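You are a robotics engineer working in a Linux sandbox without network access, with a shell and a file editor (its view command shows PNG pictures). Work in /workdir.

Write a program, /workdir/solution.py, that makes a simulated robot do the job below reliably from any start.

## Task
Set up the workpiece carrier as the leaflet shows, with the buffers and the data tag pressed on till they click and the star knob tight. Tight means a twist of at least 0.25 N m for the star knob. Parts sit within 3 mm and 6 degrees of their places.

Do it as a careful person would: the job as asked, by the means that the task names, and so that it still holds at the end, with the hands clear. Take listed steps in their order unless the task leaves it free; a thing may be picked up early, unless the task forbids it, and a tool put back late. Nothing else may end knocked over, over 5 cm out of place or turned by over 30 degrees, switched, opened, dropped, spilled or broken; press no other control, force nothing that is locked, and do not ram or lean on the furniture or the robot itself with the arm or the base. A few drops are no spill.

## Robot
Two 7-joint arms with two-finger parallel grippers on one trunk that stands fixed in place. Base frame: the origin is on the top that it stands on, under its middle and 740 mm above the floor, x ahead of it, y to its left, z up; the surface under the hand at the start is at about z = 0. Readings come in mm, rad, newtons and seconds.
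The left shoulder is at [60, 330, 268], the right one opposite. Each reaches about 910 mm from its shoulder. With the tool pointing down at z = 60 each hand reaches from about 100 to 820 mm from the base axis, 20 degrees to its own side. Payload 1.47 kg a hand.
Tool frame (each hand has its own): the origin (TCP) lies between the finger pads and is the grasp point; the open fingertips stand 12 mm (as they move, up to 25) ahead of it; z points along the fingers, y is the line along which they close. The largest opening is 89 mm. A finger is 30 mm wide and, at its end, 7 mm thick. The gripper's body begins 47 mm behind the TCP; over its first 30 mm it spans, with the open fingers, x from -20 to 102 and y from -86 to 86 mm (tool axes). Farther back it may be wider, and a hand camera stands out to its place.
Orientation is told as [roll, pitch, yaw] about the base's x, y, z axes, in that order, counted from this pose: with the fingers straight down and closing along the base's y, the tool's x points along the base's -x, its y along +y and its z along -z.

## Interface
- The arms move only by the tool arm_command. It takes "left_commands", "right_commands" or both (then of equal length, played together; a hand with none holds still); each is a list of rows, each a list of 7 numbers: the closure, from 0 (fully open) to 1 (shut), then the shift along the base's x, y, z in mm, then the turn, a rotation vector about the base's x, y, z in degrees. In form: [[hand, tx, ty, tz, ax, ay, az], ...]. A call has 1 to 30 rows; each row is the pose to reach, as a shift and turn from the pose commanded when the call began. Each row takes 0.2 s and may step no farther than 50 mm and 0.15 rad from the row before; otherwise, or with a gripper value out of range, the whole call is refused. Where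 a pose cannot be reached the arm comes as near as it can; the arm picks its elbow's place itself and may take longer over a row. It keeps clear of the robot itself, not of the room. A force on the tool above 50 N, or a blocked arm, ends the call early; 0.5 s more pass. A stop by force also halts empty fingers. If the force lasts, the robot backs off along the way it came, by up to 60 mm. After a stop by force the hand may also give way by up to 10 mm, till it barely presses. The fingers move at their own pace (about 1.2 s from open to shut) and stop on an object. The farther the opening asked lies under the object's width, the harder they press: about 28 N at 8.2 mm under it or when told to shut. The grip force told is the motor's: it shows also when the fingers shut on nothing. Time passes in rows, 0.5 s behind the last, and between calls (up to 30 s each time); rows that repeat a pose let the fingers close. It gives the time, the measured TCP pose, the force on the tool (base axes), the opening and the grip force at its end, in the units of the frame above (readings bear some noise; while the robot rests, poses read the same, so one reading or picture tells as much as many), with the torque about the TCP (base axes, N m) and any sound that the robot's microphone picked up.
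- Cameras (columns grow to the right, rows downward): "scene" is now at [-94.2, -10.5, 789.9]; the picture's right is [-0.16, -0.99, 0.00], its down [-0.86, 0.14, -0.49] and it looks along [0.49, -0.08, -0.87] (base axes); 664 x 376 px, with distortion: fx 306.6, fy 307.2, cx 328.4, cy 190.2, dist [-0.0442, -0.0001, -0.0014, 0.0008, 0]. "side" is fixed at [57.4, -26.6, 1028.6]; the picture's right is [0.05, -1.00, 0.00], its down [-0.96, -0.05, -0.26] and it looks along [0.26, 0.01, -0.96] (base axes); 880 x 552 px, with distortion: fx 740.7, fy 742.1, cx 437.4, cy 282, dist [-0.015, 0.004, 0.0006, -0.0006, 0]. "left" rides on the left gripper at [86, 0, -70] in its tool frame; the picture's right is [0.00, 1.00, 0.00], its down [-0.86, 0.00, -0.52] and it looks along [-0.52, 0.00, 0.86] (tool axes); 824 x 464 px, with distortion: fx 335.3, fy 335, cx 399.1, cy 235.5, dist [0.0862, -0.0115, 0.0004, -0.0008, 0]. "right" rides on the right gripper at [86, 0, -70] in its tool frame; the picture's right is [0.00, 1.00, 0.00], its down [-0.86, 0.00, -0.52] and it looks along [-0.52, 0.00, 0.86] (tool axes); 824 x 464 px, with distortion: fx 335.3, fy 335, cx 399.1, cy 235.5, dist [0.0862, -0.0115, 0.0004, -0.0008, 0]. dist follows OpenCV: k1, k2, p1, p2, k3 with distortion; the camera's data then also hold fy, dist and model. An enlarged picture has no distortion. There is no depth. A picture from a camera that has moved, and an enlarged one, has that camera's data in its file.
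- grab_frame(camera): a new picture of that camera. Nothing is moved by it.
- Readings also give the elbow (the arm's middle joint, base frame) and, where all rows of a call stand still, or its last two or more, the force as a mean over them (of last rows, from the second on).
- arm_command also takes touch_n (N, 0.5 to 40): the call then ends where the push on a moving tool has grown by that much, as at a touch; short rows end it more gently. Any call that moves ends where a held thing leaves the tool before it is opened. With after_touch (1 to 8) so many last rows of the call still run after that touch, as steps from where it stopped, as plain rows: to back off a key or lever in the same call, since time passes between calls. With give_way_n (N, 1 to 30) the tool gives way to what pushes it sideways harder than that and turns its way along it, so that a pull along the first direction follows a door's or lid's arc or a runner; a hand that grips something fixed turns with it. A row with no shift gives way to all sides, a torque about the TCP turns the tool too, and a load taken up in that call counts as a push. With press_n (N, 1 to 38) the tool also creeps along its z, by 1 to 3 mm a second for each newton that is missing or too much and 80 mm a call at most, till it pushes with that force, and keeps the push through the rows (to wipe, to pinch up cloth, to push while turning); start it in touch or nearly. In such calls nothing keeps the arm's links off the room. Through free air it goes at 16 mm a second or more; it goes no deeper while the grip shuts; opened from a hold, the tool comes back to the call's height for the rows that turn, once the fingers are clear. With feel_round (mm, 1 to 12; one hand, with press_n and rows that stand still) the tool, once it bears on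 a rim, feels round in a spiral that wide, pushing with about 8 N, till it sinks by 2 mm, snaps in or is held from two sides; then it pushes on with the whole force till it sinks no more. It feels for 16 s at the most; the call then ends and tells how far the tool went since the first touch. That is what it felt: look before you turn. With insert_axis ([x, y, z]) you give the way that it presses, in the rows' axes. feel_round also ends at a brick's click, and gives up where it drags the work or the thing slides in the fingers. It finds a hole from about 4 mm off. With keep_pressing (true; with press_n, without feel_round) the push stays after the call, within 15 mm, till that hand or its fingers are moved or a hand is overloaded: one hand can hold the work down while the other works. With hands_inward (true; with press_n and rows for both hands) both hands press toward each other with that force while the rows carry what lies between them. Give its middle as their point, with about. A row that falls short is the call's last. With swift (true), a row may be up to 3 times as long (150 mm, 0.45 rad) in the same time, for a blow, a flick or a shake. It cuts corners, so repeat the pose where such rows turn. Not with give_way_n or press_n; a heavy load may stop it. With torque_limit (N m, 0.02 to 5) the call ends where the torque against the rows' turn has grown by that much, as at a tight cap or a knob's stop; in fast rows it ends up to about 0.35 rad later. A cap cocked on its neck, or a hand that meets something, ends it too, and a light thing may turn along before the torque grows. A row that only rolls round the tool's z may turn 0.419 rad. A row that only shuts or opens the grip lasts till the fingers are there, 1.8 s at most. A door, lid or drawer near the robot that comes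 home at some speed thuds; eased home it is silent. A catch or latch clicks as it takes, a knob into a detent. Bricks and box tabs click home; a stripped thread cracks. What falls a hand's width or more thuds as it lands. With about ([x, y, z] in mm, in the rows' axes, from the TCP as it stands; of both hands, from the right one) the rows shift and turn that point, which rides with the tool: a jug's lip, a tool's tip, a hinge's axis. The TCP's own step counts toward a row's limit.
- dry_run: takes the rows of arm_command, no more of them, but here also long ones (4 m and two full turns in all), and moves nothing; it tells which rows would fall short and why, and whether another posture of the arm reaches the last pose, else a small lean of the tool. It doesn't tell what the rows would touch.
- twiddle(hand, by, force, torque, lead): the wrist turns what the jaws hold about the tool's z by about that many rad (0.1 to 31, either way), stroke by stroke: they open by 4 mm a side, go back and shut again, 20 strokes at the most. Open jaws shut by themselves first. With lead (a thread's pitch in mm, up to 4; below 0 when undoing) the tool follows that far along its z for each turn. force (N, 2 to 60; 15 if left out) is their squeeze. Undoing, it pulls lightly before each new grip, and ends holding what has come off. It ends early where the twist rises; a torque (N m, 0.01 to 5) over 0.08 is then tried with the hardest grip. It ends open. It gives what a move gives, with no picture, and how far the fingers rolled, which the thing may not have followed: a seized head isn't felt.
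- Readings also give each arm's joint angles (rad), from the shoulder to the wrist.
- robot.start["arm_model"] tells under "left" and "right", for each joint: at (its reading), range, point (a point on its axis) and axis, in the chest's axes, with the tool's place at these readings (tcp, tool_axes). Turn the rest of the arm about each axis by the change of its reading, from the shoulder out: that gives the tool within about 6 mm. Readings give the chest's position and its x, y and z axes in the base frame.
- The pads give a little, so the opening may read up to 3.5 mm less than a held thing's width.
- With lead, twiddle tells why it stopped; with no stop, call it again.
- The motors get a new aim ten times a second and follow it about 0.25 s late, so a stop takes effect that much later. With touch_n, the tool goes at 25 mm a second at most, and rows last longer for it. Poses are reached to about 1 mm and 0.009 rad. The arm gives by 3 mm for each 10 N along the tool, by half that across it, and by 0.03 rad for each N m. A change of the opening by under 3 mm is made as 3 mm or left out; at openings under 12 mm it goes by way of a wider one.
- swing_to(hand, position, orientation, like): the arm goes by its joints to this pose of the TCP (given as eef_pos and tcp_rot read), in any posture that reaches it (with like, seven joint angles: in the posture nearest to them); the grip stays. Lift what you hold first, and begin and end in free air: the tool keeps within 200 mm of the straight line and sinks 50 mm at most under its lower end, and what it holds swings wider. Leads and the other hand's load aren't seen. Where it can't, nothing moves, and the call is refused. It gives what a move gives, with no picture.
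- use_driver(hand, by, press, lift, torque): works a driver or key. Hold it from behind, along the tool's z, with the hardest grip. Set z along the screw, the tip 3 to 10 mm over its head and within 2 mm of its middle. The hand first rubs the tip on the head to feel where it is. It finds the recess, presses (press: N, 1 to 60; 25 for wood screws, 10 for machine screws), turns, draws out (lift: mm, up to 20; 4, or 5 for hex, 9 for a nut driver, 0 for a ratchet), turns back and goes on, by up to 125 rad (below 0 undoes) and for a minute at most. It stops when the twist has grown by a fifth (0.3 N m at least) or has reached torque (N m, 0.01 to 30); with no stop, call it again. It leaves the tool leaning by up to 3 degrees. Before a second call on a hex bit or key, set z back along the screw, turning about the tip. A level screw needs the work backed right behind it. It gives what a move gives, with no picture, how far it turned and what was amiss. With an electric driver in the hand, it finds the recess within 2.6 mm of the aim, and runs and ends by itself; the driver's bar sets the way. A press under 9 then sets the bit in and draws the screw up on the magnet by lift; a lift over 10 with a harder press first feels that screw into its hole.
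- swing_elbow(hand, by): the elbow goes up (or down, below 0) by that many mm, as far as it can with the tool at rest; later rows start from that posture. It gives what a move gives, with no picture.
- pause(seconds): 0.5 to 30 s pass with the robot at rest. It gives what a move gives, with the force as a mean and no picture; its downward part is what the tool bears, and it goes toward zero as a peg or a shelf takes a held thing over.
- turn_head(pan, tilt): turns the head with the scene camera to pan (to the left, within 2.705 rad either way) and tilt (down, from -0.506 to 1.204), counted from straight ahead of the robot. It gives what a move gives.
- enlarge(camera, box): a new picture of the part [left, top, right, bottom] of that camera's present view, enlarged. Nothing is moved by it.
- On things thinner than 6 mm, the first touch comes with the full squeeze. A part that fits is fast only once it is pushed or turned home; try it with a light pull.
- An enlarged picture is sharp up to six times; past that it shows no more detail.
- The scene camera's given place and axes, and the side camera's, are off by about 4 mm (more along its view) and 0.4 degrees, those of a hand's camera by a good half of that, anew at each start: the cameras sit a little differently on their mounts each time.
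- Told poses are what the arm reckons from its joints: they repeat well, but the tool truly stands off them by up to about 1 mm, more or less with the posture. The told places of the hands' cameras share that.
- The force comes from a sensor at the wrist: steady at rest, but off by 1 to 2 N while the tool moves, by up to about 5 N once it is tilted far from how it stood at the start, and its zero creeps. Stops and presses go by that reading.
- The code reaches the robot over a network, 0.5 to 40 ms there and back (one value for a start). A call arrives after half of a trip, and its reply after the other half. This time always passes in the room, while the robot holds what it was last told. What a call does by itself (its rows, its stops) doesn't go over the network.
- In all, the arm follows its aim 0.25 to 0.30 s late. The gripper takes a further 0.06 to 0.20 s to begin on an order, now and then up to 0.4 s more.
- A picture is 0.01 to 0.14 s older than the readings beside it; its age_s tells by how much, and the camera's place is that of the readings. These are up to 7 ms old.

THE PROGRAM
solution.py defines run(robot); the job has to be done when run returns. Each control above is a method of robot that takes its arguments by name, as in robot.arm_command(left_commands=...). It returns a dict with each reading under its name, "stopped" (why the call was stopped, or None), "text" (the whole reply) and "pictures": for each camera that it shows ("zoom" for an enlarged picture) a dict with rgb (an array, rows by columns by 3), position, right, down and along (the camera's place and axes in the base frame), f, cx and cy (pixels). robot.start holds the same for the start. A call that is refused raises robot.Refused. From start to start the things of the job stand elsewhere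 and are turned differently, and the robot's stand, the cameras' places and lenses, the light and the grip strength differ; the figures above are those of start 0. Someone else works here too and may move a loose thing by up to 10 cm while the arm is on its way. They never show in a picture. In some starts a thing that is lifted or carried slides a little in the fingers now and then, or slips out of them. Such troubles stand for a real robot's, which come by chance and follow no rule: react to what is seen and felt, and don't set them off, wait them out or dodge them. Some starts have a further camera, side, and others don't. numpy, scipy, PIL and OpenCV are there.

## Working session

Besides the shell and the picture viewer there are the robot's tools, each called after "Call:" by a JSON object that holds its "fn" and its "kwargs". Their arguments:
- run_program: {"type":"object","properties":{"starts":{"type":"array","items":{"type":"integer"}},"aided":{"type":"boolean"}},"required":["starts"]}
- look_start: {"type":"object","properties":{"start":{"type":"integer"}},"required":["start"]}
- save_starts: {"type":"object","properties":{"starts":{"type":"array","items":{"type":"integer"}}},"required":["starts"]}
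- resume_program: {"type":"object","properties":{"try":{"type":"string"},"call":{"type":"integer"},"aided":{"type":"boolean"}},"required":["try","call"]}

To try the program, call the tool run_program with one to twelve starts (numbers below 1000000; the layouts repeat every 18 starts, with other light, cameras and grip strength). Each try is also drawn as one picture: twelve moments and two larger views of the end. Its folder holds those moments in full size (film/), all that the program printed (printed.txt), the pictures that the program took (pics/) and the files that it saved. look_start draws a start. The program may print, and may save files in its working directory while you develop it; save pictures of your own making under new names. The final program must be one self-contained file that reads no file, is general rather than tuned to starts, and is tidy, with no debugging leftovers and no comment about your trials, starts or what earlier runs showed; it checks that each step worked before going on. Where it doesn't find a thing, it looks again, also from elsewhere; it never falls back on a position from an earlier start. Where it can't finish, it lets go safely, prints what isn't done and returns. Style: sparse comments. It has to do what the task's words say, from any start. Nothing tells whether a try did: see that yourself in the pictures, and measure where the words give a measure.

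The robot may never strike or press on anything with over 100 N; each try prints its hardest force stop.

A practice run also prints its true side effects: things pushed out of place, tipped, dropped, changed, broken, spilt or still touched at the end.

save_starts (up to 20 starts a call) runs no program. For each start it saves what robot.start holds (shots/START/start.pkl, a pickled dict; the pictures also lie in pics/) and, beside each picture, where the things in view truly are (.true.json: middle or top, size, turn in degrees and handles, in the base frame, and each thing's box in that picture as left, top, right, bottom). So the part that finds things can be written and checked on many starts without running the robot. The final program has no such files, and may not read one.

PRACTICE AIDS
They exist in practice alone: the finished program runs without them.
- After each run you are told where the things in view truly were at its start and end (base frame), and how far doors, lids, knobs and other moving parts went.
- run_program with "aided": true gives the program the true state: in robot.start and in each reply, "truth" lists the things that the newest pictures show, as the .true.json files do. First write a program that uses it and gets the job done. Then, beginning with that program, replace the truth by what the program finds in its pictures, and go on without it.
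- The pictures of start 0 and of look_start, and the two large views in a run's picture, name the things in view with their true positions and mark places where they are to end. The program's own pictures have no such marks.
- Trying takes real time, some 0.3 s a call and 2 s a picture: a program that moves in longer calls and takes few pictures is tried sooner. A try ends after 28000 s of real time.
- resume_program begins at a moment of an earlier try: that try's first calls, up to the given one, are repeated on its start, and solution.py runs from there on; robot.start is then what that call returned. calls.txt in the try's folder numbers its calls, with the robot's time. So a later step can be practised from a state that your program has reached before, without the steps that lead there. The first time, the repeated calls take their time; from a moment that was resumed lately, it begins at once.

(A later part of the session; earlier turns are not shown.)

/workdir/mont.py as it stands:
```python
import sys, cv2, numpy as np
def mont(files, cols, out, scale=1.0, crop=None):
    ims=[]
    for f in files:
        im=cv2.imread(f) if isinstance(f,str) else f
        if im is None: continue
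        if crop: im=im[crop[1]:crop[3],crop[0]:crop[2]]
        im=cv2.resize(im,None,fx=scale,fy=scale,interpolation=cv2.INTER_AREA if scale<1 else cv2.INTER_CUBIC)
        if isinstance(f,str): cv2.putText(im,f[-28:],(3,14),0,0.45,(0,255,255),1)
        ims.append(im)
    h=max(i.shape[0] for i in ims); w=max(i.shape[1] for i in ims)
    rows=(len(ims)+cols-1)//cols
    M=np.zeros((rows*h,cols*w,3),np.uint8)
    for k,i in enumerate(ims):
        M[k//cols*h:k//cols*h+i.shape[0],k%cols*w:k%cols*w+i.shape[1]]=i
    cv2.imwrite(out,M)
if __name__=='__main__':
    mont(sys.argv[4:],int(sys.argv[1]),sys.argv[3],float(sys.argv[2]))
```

View /workdir/v/a.png

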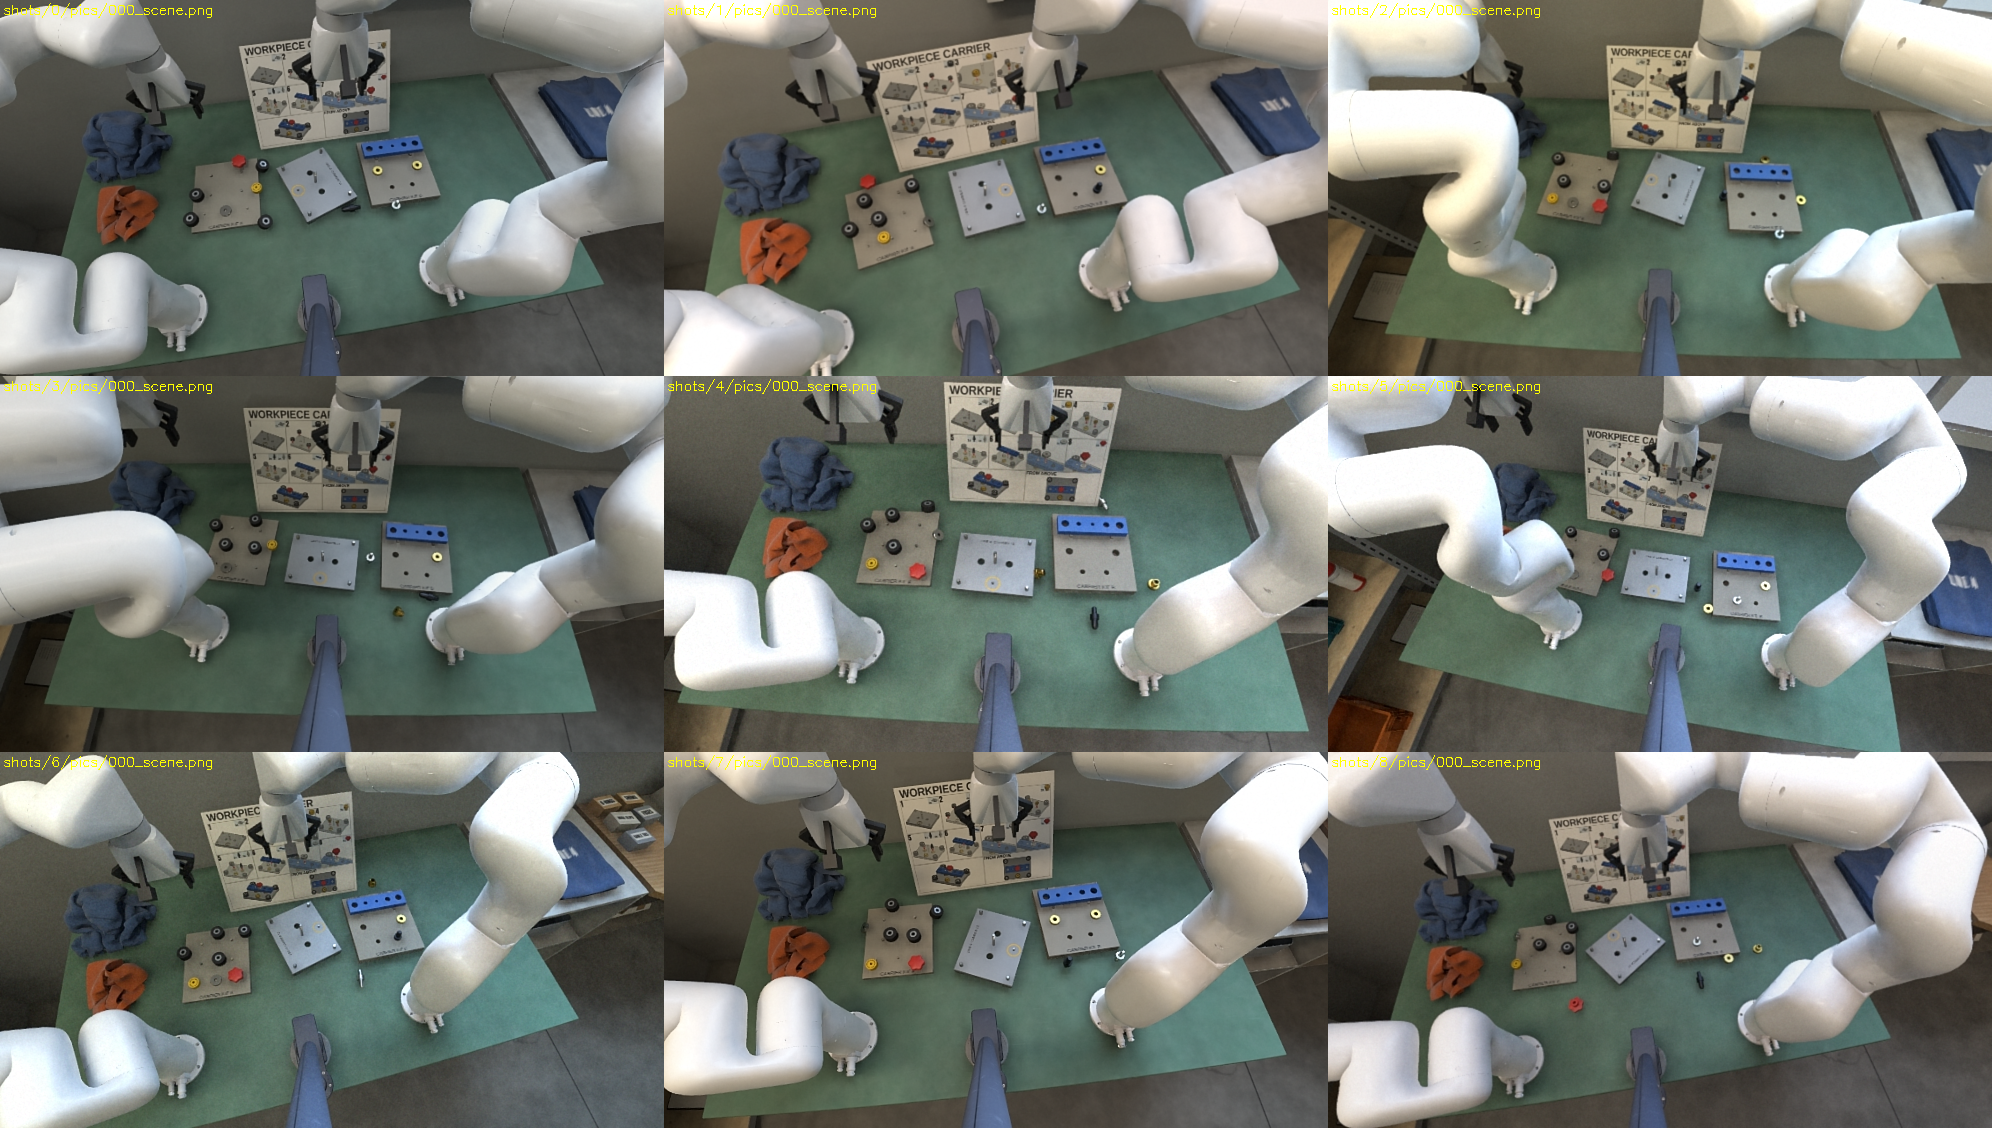

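View /workdir/v/b.png

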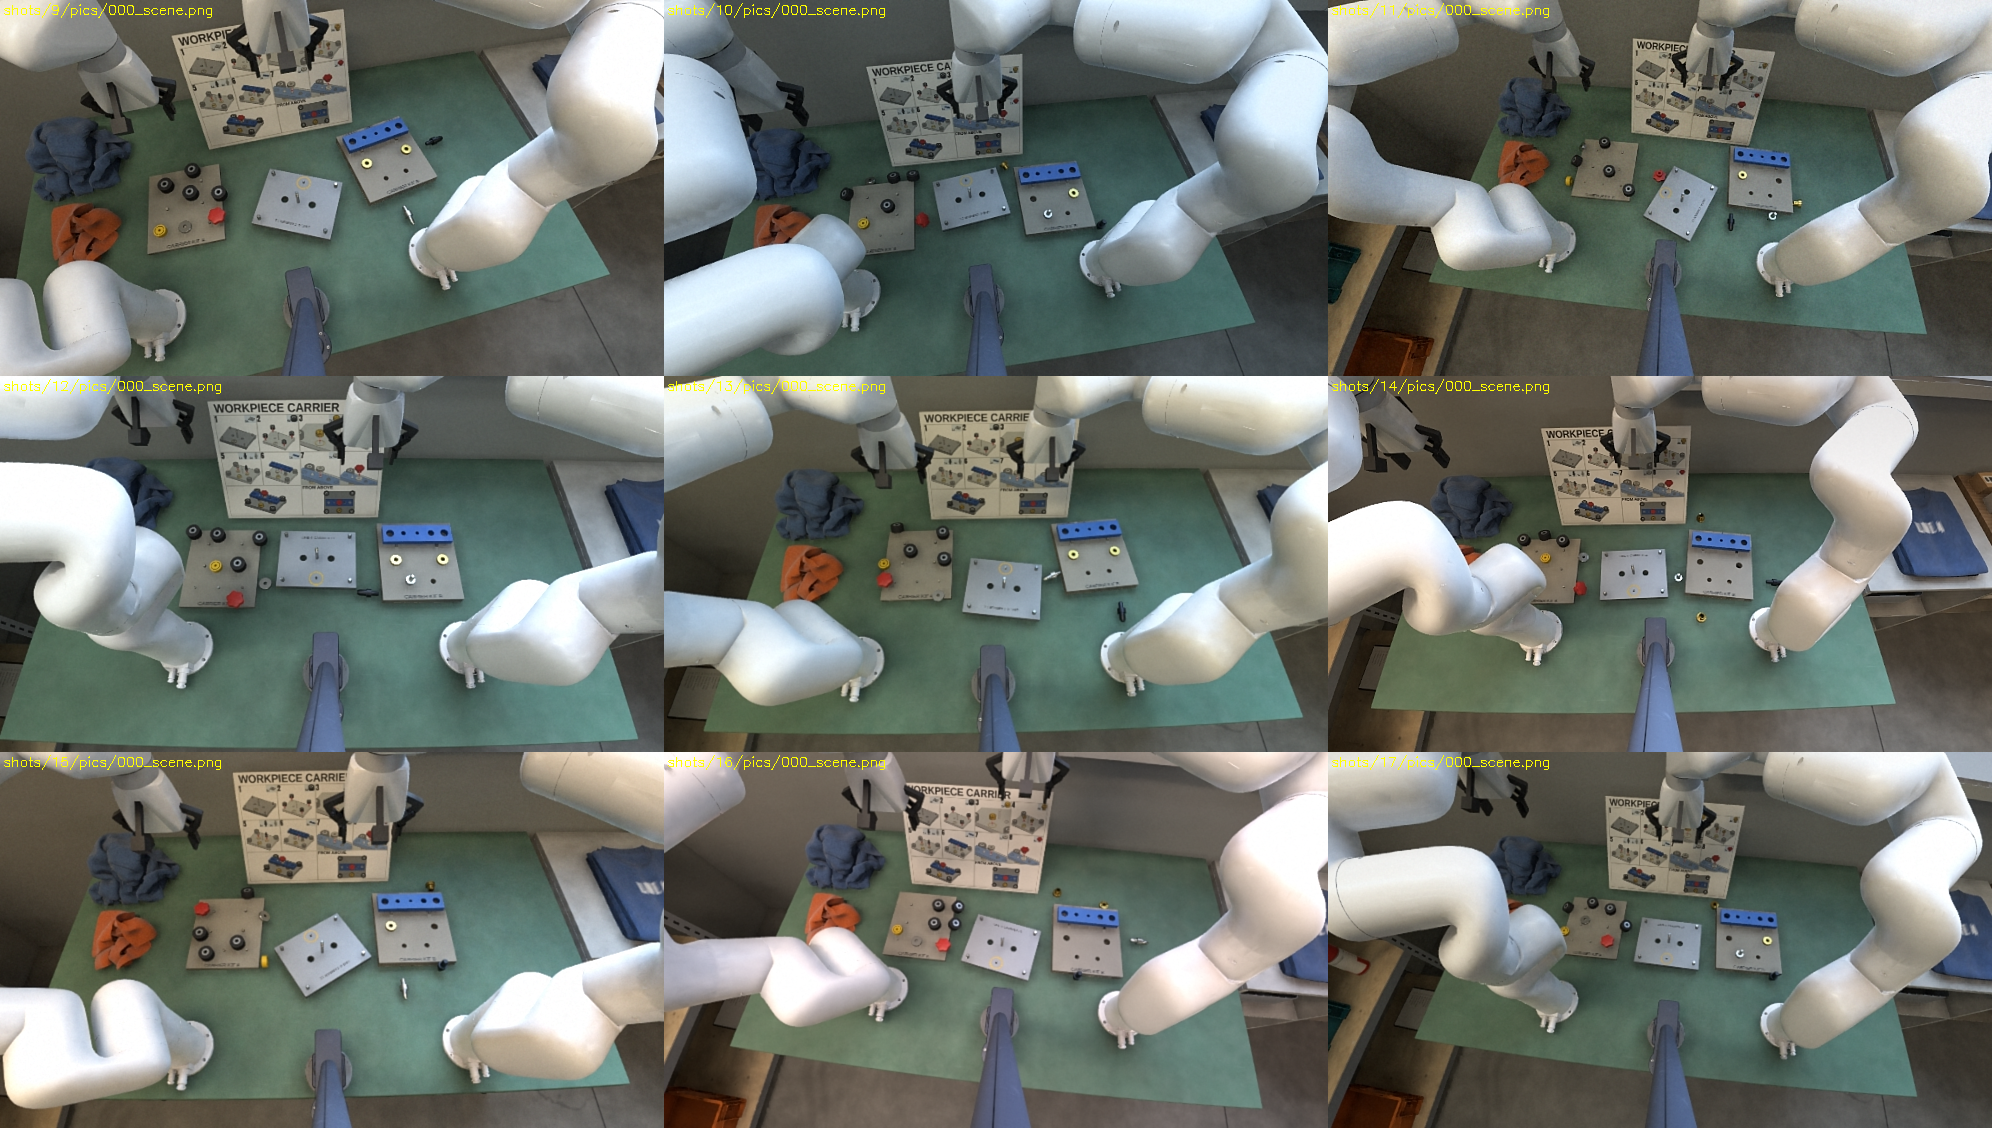

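```bash
cd /workdir; cat > solution.py <<'E'
import numpy as np, cv2
def run(robot):
    print([m for m in dir(robot) if not m.startswith('_')])
    print(robot.start.keys())
    n=10
    r=robot.arm_command(right_commands=[[0,0,-25*(i+1),0,0,0,0] for i in range(n)])
    print(r['text']); print(r.keys(), r['pictures'].keys())
    for box in ([235,25,395,155],[238,35,318,95],[312,28,392,88],[243,75,323,125],[312,68,392,118],[250,105,395,155],[275,140,360,228],[180,150,280,240],[335,130,440,220]):
        r=robot.enlarge(camera='scene',box=box)
        print(r['text']); print({k:(v if k!='rgb' else v.shape) for k,v in r['pictures']['zoom'].items()})
    for box in ([345,0,670,170],[380,180,540,350],[180,165,380,345],[490,180,710,365]):
        r=robot.enlarge(camera='side',box=box)
E
```

```text
(no output)
```

Call:
{"fn": "run_program", "kwargs": {"starts": [0], "aided": true}}

```text
start 0: the program ran to its end; ended at 3 s after 14 calls; force stops 0; side effects: none; picture: runs/002_start0/film.png
truly, at the start (base frame, mm): carrier plate middle [361.0, -41.0, 39.0], turned -159.0 degrees; brass bush middle [365.0, -225.0, 22.0], turned -90.0 degrees; thin locating pin middle [247.0, -249.0, 27.0], turned -136.0 degrees; brass bush middle [365.0, -345.0, 22.0], turned -90.0 degrees; thick locating pin middle [266.0, -128.0, 11.0], turned 1.0 degrees; nest plate middle [435.0, -285.0, 38.0], turned -90.0 degrees; thick washer middle [310.0, 220.0, 16.0], turned -90.0 degrees; corner buffer middle [369.0, 301.0, 22.0], turned -126.0 degrees; corner buffer middle [445.0, 110.0, 17.0], turned 106.0 degrees; corner buffer middle [295.0, 313.0, 22.0], turned 112.0 degrees; corner buffer middle [259.0, 112.0, 17.0], turned -34.0 degrees; star knob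 middle [461.0, 177.0, 26.0], turned -86.0 degrees; data tag middle [368.0, 130.0, 19.0], turned -127.0 degrees; buffer board middle [370.0, 220.0, 9.0], turned -90.0 degrees; leaflet middle [617.0, -94.0, 133.0], turned -89.0 degrees; orange wiper middle [352.0, 507.0, 19.0], its own corners [[253.0, 486.0, 26.0], [265.0, 563.0, 1.0], [451.0, 606.0, 1.0], [323.0, 462.0, 10.0]], 28% lying open
truly, at the end (base frame, mm): carrier plate middle [361.0, -41.0, 39.0], turned -159.0 degrees; brass bush middle [365.0, -225.0, 22.0], turned -90.0 degrees; thin locating pin middle [247.0, -249.0, 27.0], turned -136.0 degrees; brass bush middle [365.0, -345.0, 22.0], turned -90.0 degrees; thick locating pin middle [266.0, -128.0, 11.0], turned 1.0 degrees; nest plate middle [435.0, -285.0, 38.0], turned -90.0 degrees; thick washer middle [310.0, 220.0, 16.0], turned -90.0 degrees; corner buffer middle [369.0, 301.0, 22.0], turned -126.0 degrees; corner buffer middle [445.0, 110.0, 17.0], turned 106.0 degrees; corner buffer middle [295.0, 313.0, 22.0], turned 112.0 degrees; corner buffer middle [259.0, 112.0, 17.0], turned -34.0 degrees; star knob middle [461.0, 177.0, 26.0], turned -86.0 degrees; data tag middle [368.0, 130.0, 19.0], turned -127.0 degrees; buffer board middle [370.0, 220.0, 9.0], turned -90.0 degrees; pin board middle [370.0, -285.0, 15.0], turned -90.0 degrees; orange wiper middle [352.0, 507.0, 19.0], its own corners [[253.0, 486.0, 26.0], [265.0, 563.0, 1.0], [451.0, 606.0, 1.0], [323.0, 462.0, 10.0]], 28% lying open
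61, -0.0775, -0.8705]), 'f': 872.7, 'cx': 371.2, 'cy': 476.6, 'age_s': 0.044, 'rgb': (377, 664, 3)}
6.10 times; it has an f, cx and cy of its own
{'position': array([-94.2, -10.5, 789.9]), 'right': array([-0.1575, -0.9875,  0.    ]), 'down': array([-0.8596,  0.1371, -0.4922]), 'along': array([ 0.4861, -0.0775, -0.8705]), 'f': 1871.5, 'cx': 643.9, 'cy': 958.6, 'age_s': 0.031, 'rgb': (377, 664, 3)}
6.13 times; it has an f, cx and cy of its own
{'position': array([-94.2, -10.5, 789.9]), 'right': array([-0.1575, -0.9875,  0.    ]), 'down': array([-0.8596,  0.1371, -0.4922]), 'along': array([ 0.4861, -0.0775, -0.8705]), 'f': 1879.6, 'cx': 185.8, 'cy': 1004.4, 'age_s': 0.018, 'rgb': (377, 664, 3)}
7.42 times; it has an f, cx and cy of its own
{'position': array([-94.2, -10.5, 789.9]), 'right': array([-0.1575, -0.9875,  0.    ]), 'down': array([-0.8596,  0.1371, -0.4922]), 'along': array([ 0.4861, -0.0775, -0.8705]), 'f': 2275.1, 'cx': 671.9, 'cy': 860.1, 'age_s': 0.028, 'rgb': (377, 664, 3)}
7.45 times; it has an f, cx and cy of its own
{'position': array([-94.2, -10.5, 789.9]), 'right': array([-0.1575, -0.9875,  0.    ]), 'down': array([-0.8596,  0.1371, -0.4922]), 'along': array([ 0.4861, -0.0775, -0.8705]), 'f': 2283.1, 'cx': 155.0, 'cy': 914.3, 'age_s': 0.048, 'rgb': (377, 664, 3)}
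4.56 times; it has an f, cx and cy of its own
{'position': array([-94.2, -10.5, 789.9]), 'right': array([-0.1575, -0.9875,  0.    ]), 'down': array([-0.8596,  0.1371, -0.4922]), 'along': array([ 0.4861, -0.0775, -0.8705]), 'f': 1396.7, 'cx': 359.4, 'cy': 462.9, 'age_s': 0.034, 'rgb': (377, 664, 3)}
4.28 times; it has an f, cx and cy of its own
{'position': array([-94.2, -10.5, 789.9]), 'right': array([-0.1574, -0.9875,  0.    ]), 'down': array([-0.8596,  0.1371, -0.4922]), 'along': array([ 0.4861, -0.0775, -0.8705]), 'f': 1310.8, 'cx': 378.9, 'cy': 214.7, 'age_s': 0.021, 'rgb': (377, 664, 3)}
4.14 times; it has an f, cx and cy of its own
{'position': array([-94.2, -10.5, 789.9]), 'right': array([-0.1574, -0.9875,  0.    ]), 'down': array([-0.8596,  0.1371, -0.4922]), 'along': array([ 0.4861, -0.0775, -0.8705]), 'f': 1268.9, 'cx': 743.5, 'cy': 167.6, 'age_s': 0.018, 'rgb': (377, 664, 3)}
4.17 times; it has an f, cx and cy of its own
{'position': array([-94.2, -10.5, 789.9]), 'right': array([-0.1574, -0.9875,  0.    ]), 'down': array([-0.8596,  0.137 , -0.4922]), 'along': array([ 0.4861, -0.0775, -0.8705]), 'f': 1277.6, 'cx': 84.2, 'cy': 251.5, 'age_s': 0.038, 'rgb': (377, 664, 3)}
```

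```bash
cd /workdir; ls runs/002_start0 runs/002_start0/*/; head -c 3500 runs/002_start0/printed.txt; cat runs/002_start0/calls.txt | cut -c1-200
```

```text
runs/002_start0:
calls.txt
film
film.png
pics
printed.txt
solution.py

runs/002_start0/film/:
00_0s.png
01_0s.png
02_0s.png
03_0s.png
04_0s.png
05_0s.png
06_3s.png
07_3s.png
08_3s.png
09_3s.png
10_3s.png
11_3s.png

runs/002_start0/pics/:
000_left.json
000_left.png
000_right.json
000_right.png
000_scene.json
000_scene.png
000_side.json
000_side.png
002_zoom.json
002_zoom.png
003_zoom.json
003_zoom.png
004_zoom.json
004_zoom.png
005_zoom.json
005_zoom.png
006_zoom.json
006_zoom.png
007_zoom.json
007_zoom.png
008_zoom.json
008_zoom.png
009_zoom.json
009_zoom.png
010_zoom.json
010_zoom.png
011_zoom.json
011_zoom.png
012_zoom.json
012_zoom.png
013_zoom.json
013_zoom.png
014_zoom.json
014_zoom.png
['Refused', 'start']
dict_keys(['stopped', 'text', 'time', 'left_eef_pos', 'left_tcp_rot', 'left_wrist_force', 'left_wrist_torque', 'left_finger_gap', 'left_gripper_force', 'left_joint angles', 'left_elbow', 'right_eef_pos', 'right_tcp_rot', 'right_wrist_force', 'right_wrist_torque', 'right_finger_gap', 'right_gripper_force', 'right_joint angles', 'right_elbow', 'chest position', 'chest axes', 'head pan, tilt', 'truth', 'pictures', 'arm_model'])
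time: 2.6
left_eef_pos: [463.0, 266.0, 247.6]
left_tcp_rot: [0.0, -0.002, 0.0]
left_wrist_force: [0.0, -0.2, -0.2]
left_wrist_torque: [0.03, 0.0, 0.0]
left_finger_gap: 88.8
left_gripper_force: 0.1
left_joint angles: [1.473, -0.586, -1.105, 2.185, -0.543, 1.288, -2.531]
left_elbow: [93.1, 477.1, 525.0]
right_eef_pos: [378.7, -351.8, 342.8]
right_tcp_rot: [0.004, 0.002, -0.002]
right_wrist_force: [0.1, 0.2, -0.1]
right_wrist_torque: [-0.03, 0.02, 0.01]
right_finger_gap: 88.8
right_gripper_force: 0.1
right_joint angles: [0.668, -0.648, -0.515, 2.194, -0.298, 1.532, -2.883]
right_elbow: [-33.9, -437.0, 528.9]
right joints allow a turn about the tool's z of: [6.283, -1.222]
chest position: [0.1, -0.0, 268.1]
chest axes: [[1.0, 0.0, 0.0], [0.0, 1.0, 0.0], [0.0, 0.0, 1.0]]
head pan, tilt: [-0.159, 1.056]
dict_keys(['stopped', 'text', 'time', 'left_eef_pos', 'left_tcp_rot', 'left_wrist_force', 'left_wrist_torque', 'left_finger_gap', 'left_gripper_force', 'left_joint angles', 'left_elbow', 'right_eef_pos', 'right_tcp_rot', 'right_wrist_force', 'right_wrist_torque', 'right_finger_gap', 'right_gripper_force', 'right_joint angles', 'right_elbow', "right joints allow a turn about the tool's z of", 'chest position', 'chest axes', 'head pan, tilt', 'truth', 'pictures']) dict_keys([])
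2.85 times; it has an f, cx and cy of its own
{'position': array([-94.2, -10.5, 789.9]), 'right': array([-0.1574, -0.9875,  0.    ]), 'down': array([-0.8596,  0.1371, -0.4922]), 'along': array([ 0.4861, -0.0775, -0.8705]), 'f': 872.7, 'cx': 371.2, 'cy': 476.6, 'age_s': 0.044, 'rgb': (377, 664, 3)}
6.10 times; it has an f, cx and cy of its own
{'position': array([-94.2, -10.5, 789.9]), 'right': array([-0.1575, -0.9875,  0.    ]), 'down': array([-0.8596,  0.1371, -0.4922]), 'along': array([ 0.4861, -0.0775, -0.8705]), 'f': 1871.5, 'cx': 643.9, 'cy': 958.6, 'age_s': 0.031, 'rgb': (377, 664, 3)}
6.13 times; it has an f, cx and cy of its own
{'position': array([-94.2, -10.5, 789.9]), 'right': array([-0.1575, -0.9875,  0.    ]), 'down': array([-0.8596,  0.1371, -0.4922]), 'along': array([ 0.4861, -0.0775, -0.8705]), 'f': 1879.6, 'cx': 185.8, 'cy': 1004.4, 'age_s': 0.018, 'rgb': (377, 664, 3)}
7.42 times; it has an f, cx and cy of its own
{'position': array([-94.2, -10.5, 789.9]), 'right': array([-0.1575, -0.9875,  0.    ]), 'down': array([-0.8596,  0.1371, -0.4922]), 'along': array([ 0.4861, -0.0775, -0.8705]), 'f': 2275.1, 'cx': 671.9, 'cy': 860.1, 'age_s': 0.028, 'rgb': (377, 664, 3)}
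7.45 times; it has an f, cx and cy of its own
{'position': array([-94.2, -10.5, 789.9]), 'right': array([-0.1575, -0.9875,  0.    ]), 'down': array([-0.8596,  0.1371, -0.4922]), 'along': array([ 0.4861, -0.0775, -0.8705]), 'f': 2283.1, 'cx': 155.0, 'cy': 914.3, 'age_s': 0.048, 'rgb': (377, 664, 3)}
4.56 times; it has an f, cx and cy of its own
{'position': array([-94.2, -10.5, 789.9]), 'right': array([-0.1575, -0.9875,  0.    ]), 'down': array([-0.8596,  0.1371, -0.4922]), 'along': array([ 0.4861, -0.0775, -0.8705]), 'f': 1396.7, 'cx': 359.4, 'cy': 462.91 2.6 s arm_command
2 2.6 s enlarge
3 2.7 s enlarge
4 2.7 s enlarge
5 2.7 s enlarge
6 2.7 s enlarge
7 2.7 s enlarge
8 2.8 s enlarge
9 2.8 s enlarge
10 2.8 s enlarge
11 2.8 s enlarge
12 2.9 s enlarge
13 2.9 s enlarge
14 2.9 s enlarge
```

```bash
cd /workdir; python3 -c "
from mont import *
p='runs/002_start0/pics/%03d_zoom.png'
mont([p%i for i in range(2,8)],2,'v/a.png',1.4)
mont([p%i for i in range(11,15)],2,'v/b.png',1.1)
"
```

```text
(no output)
```

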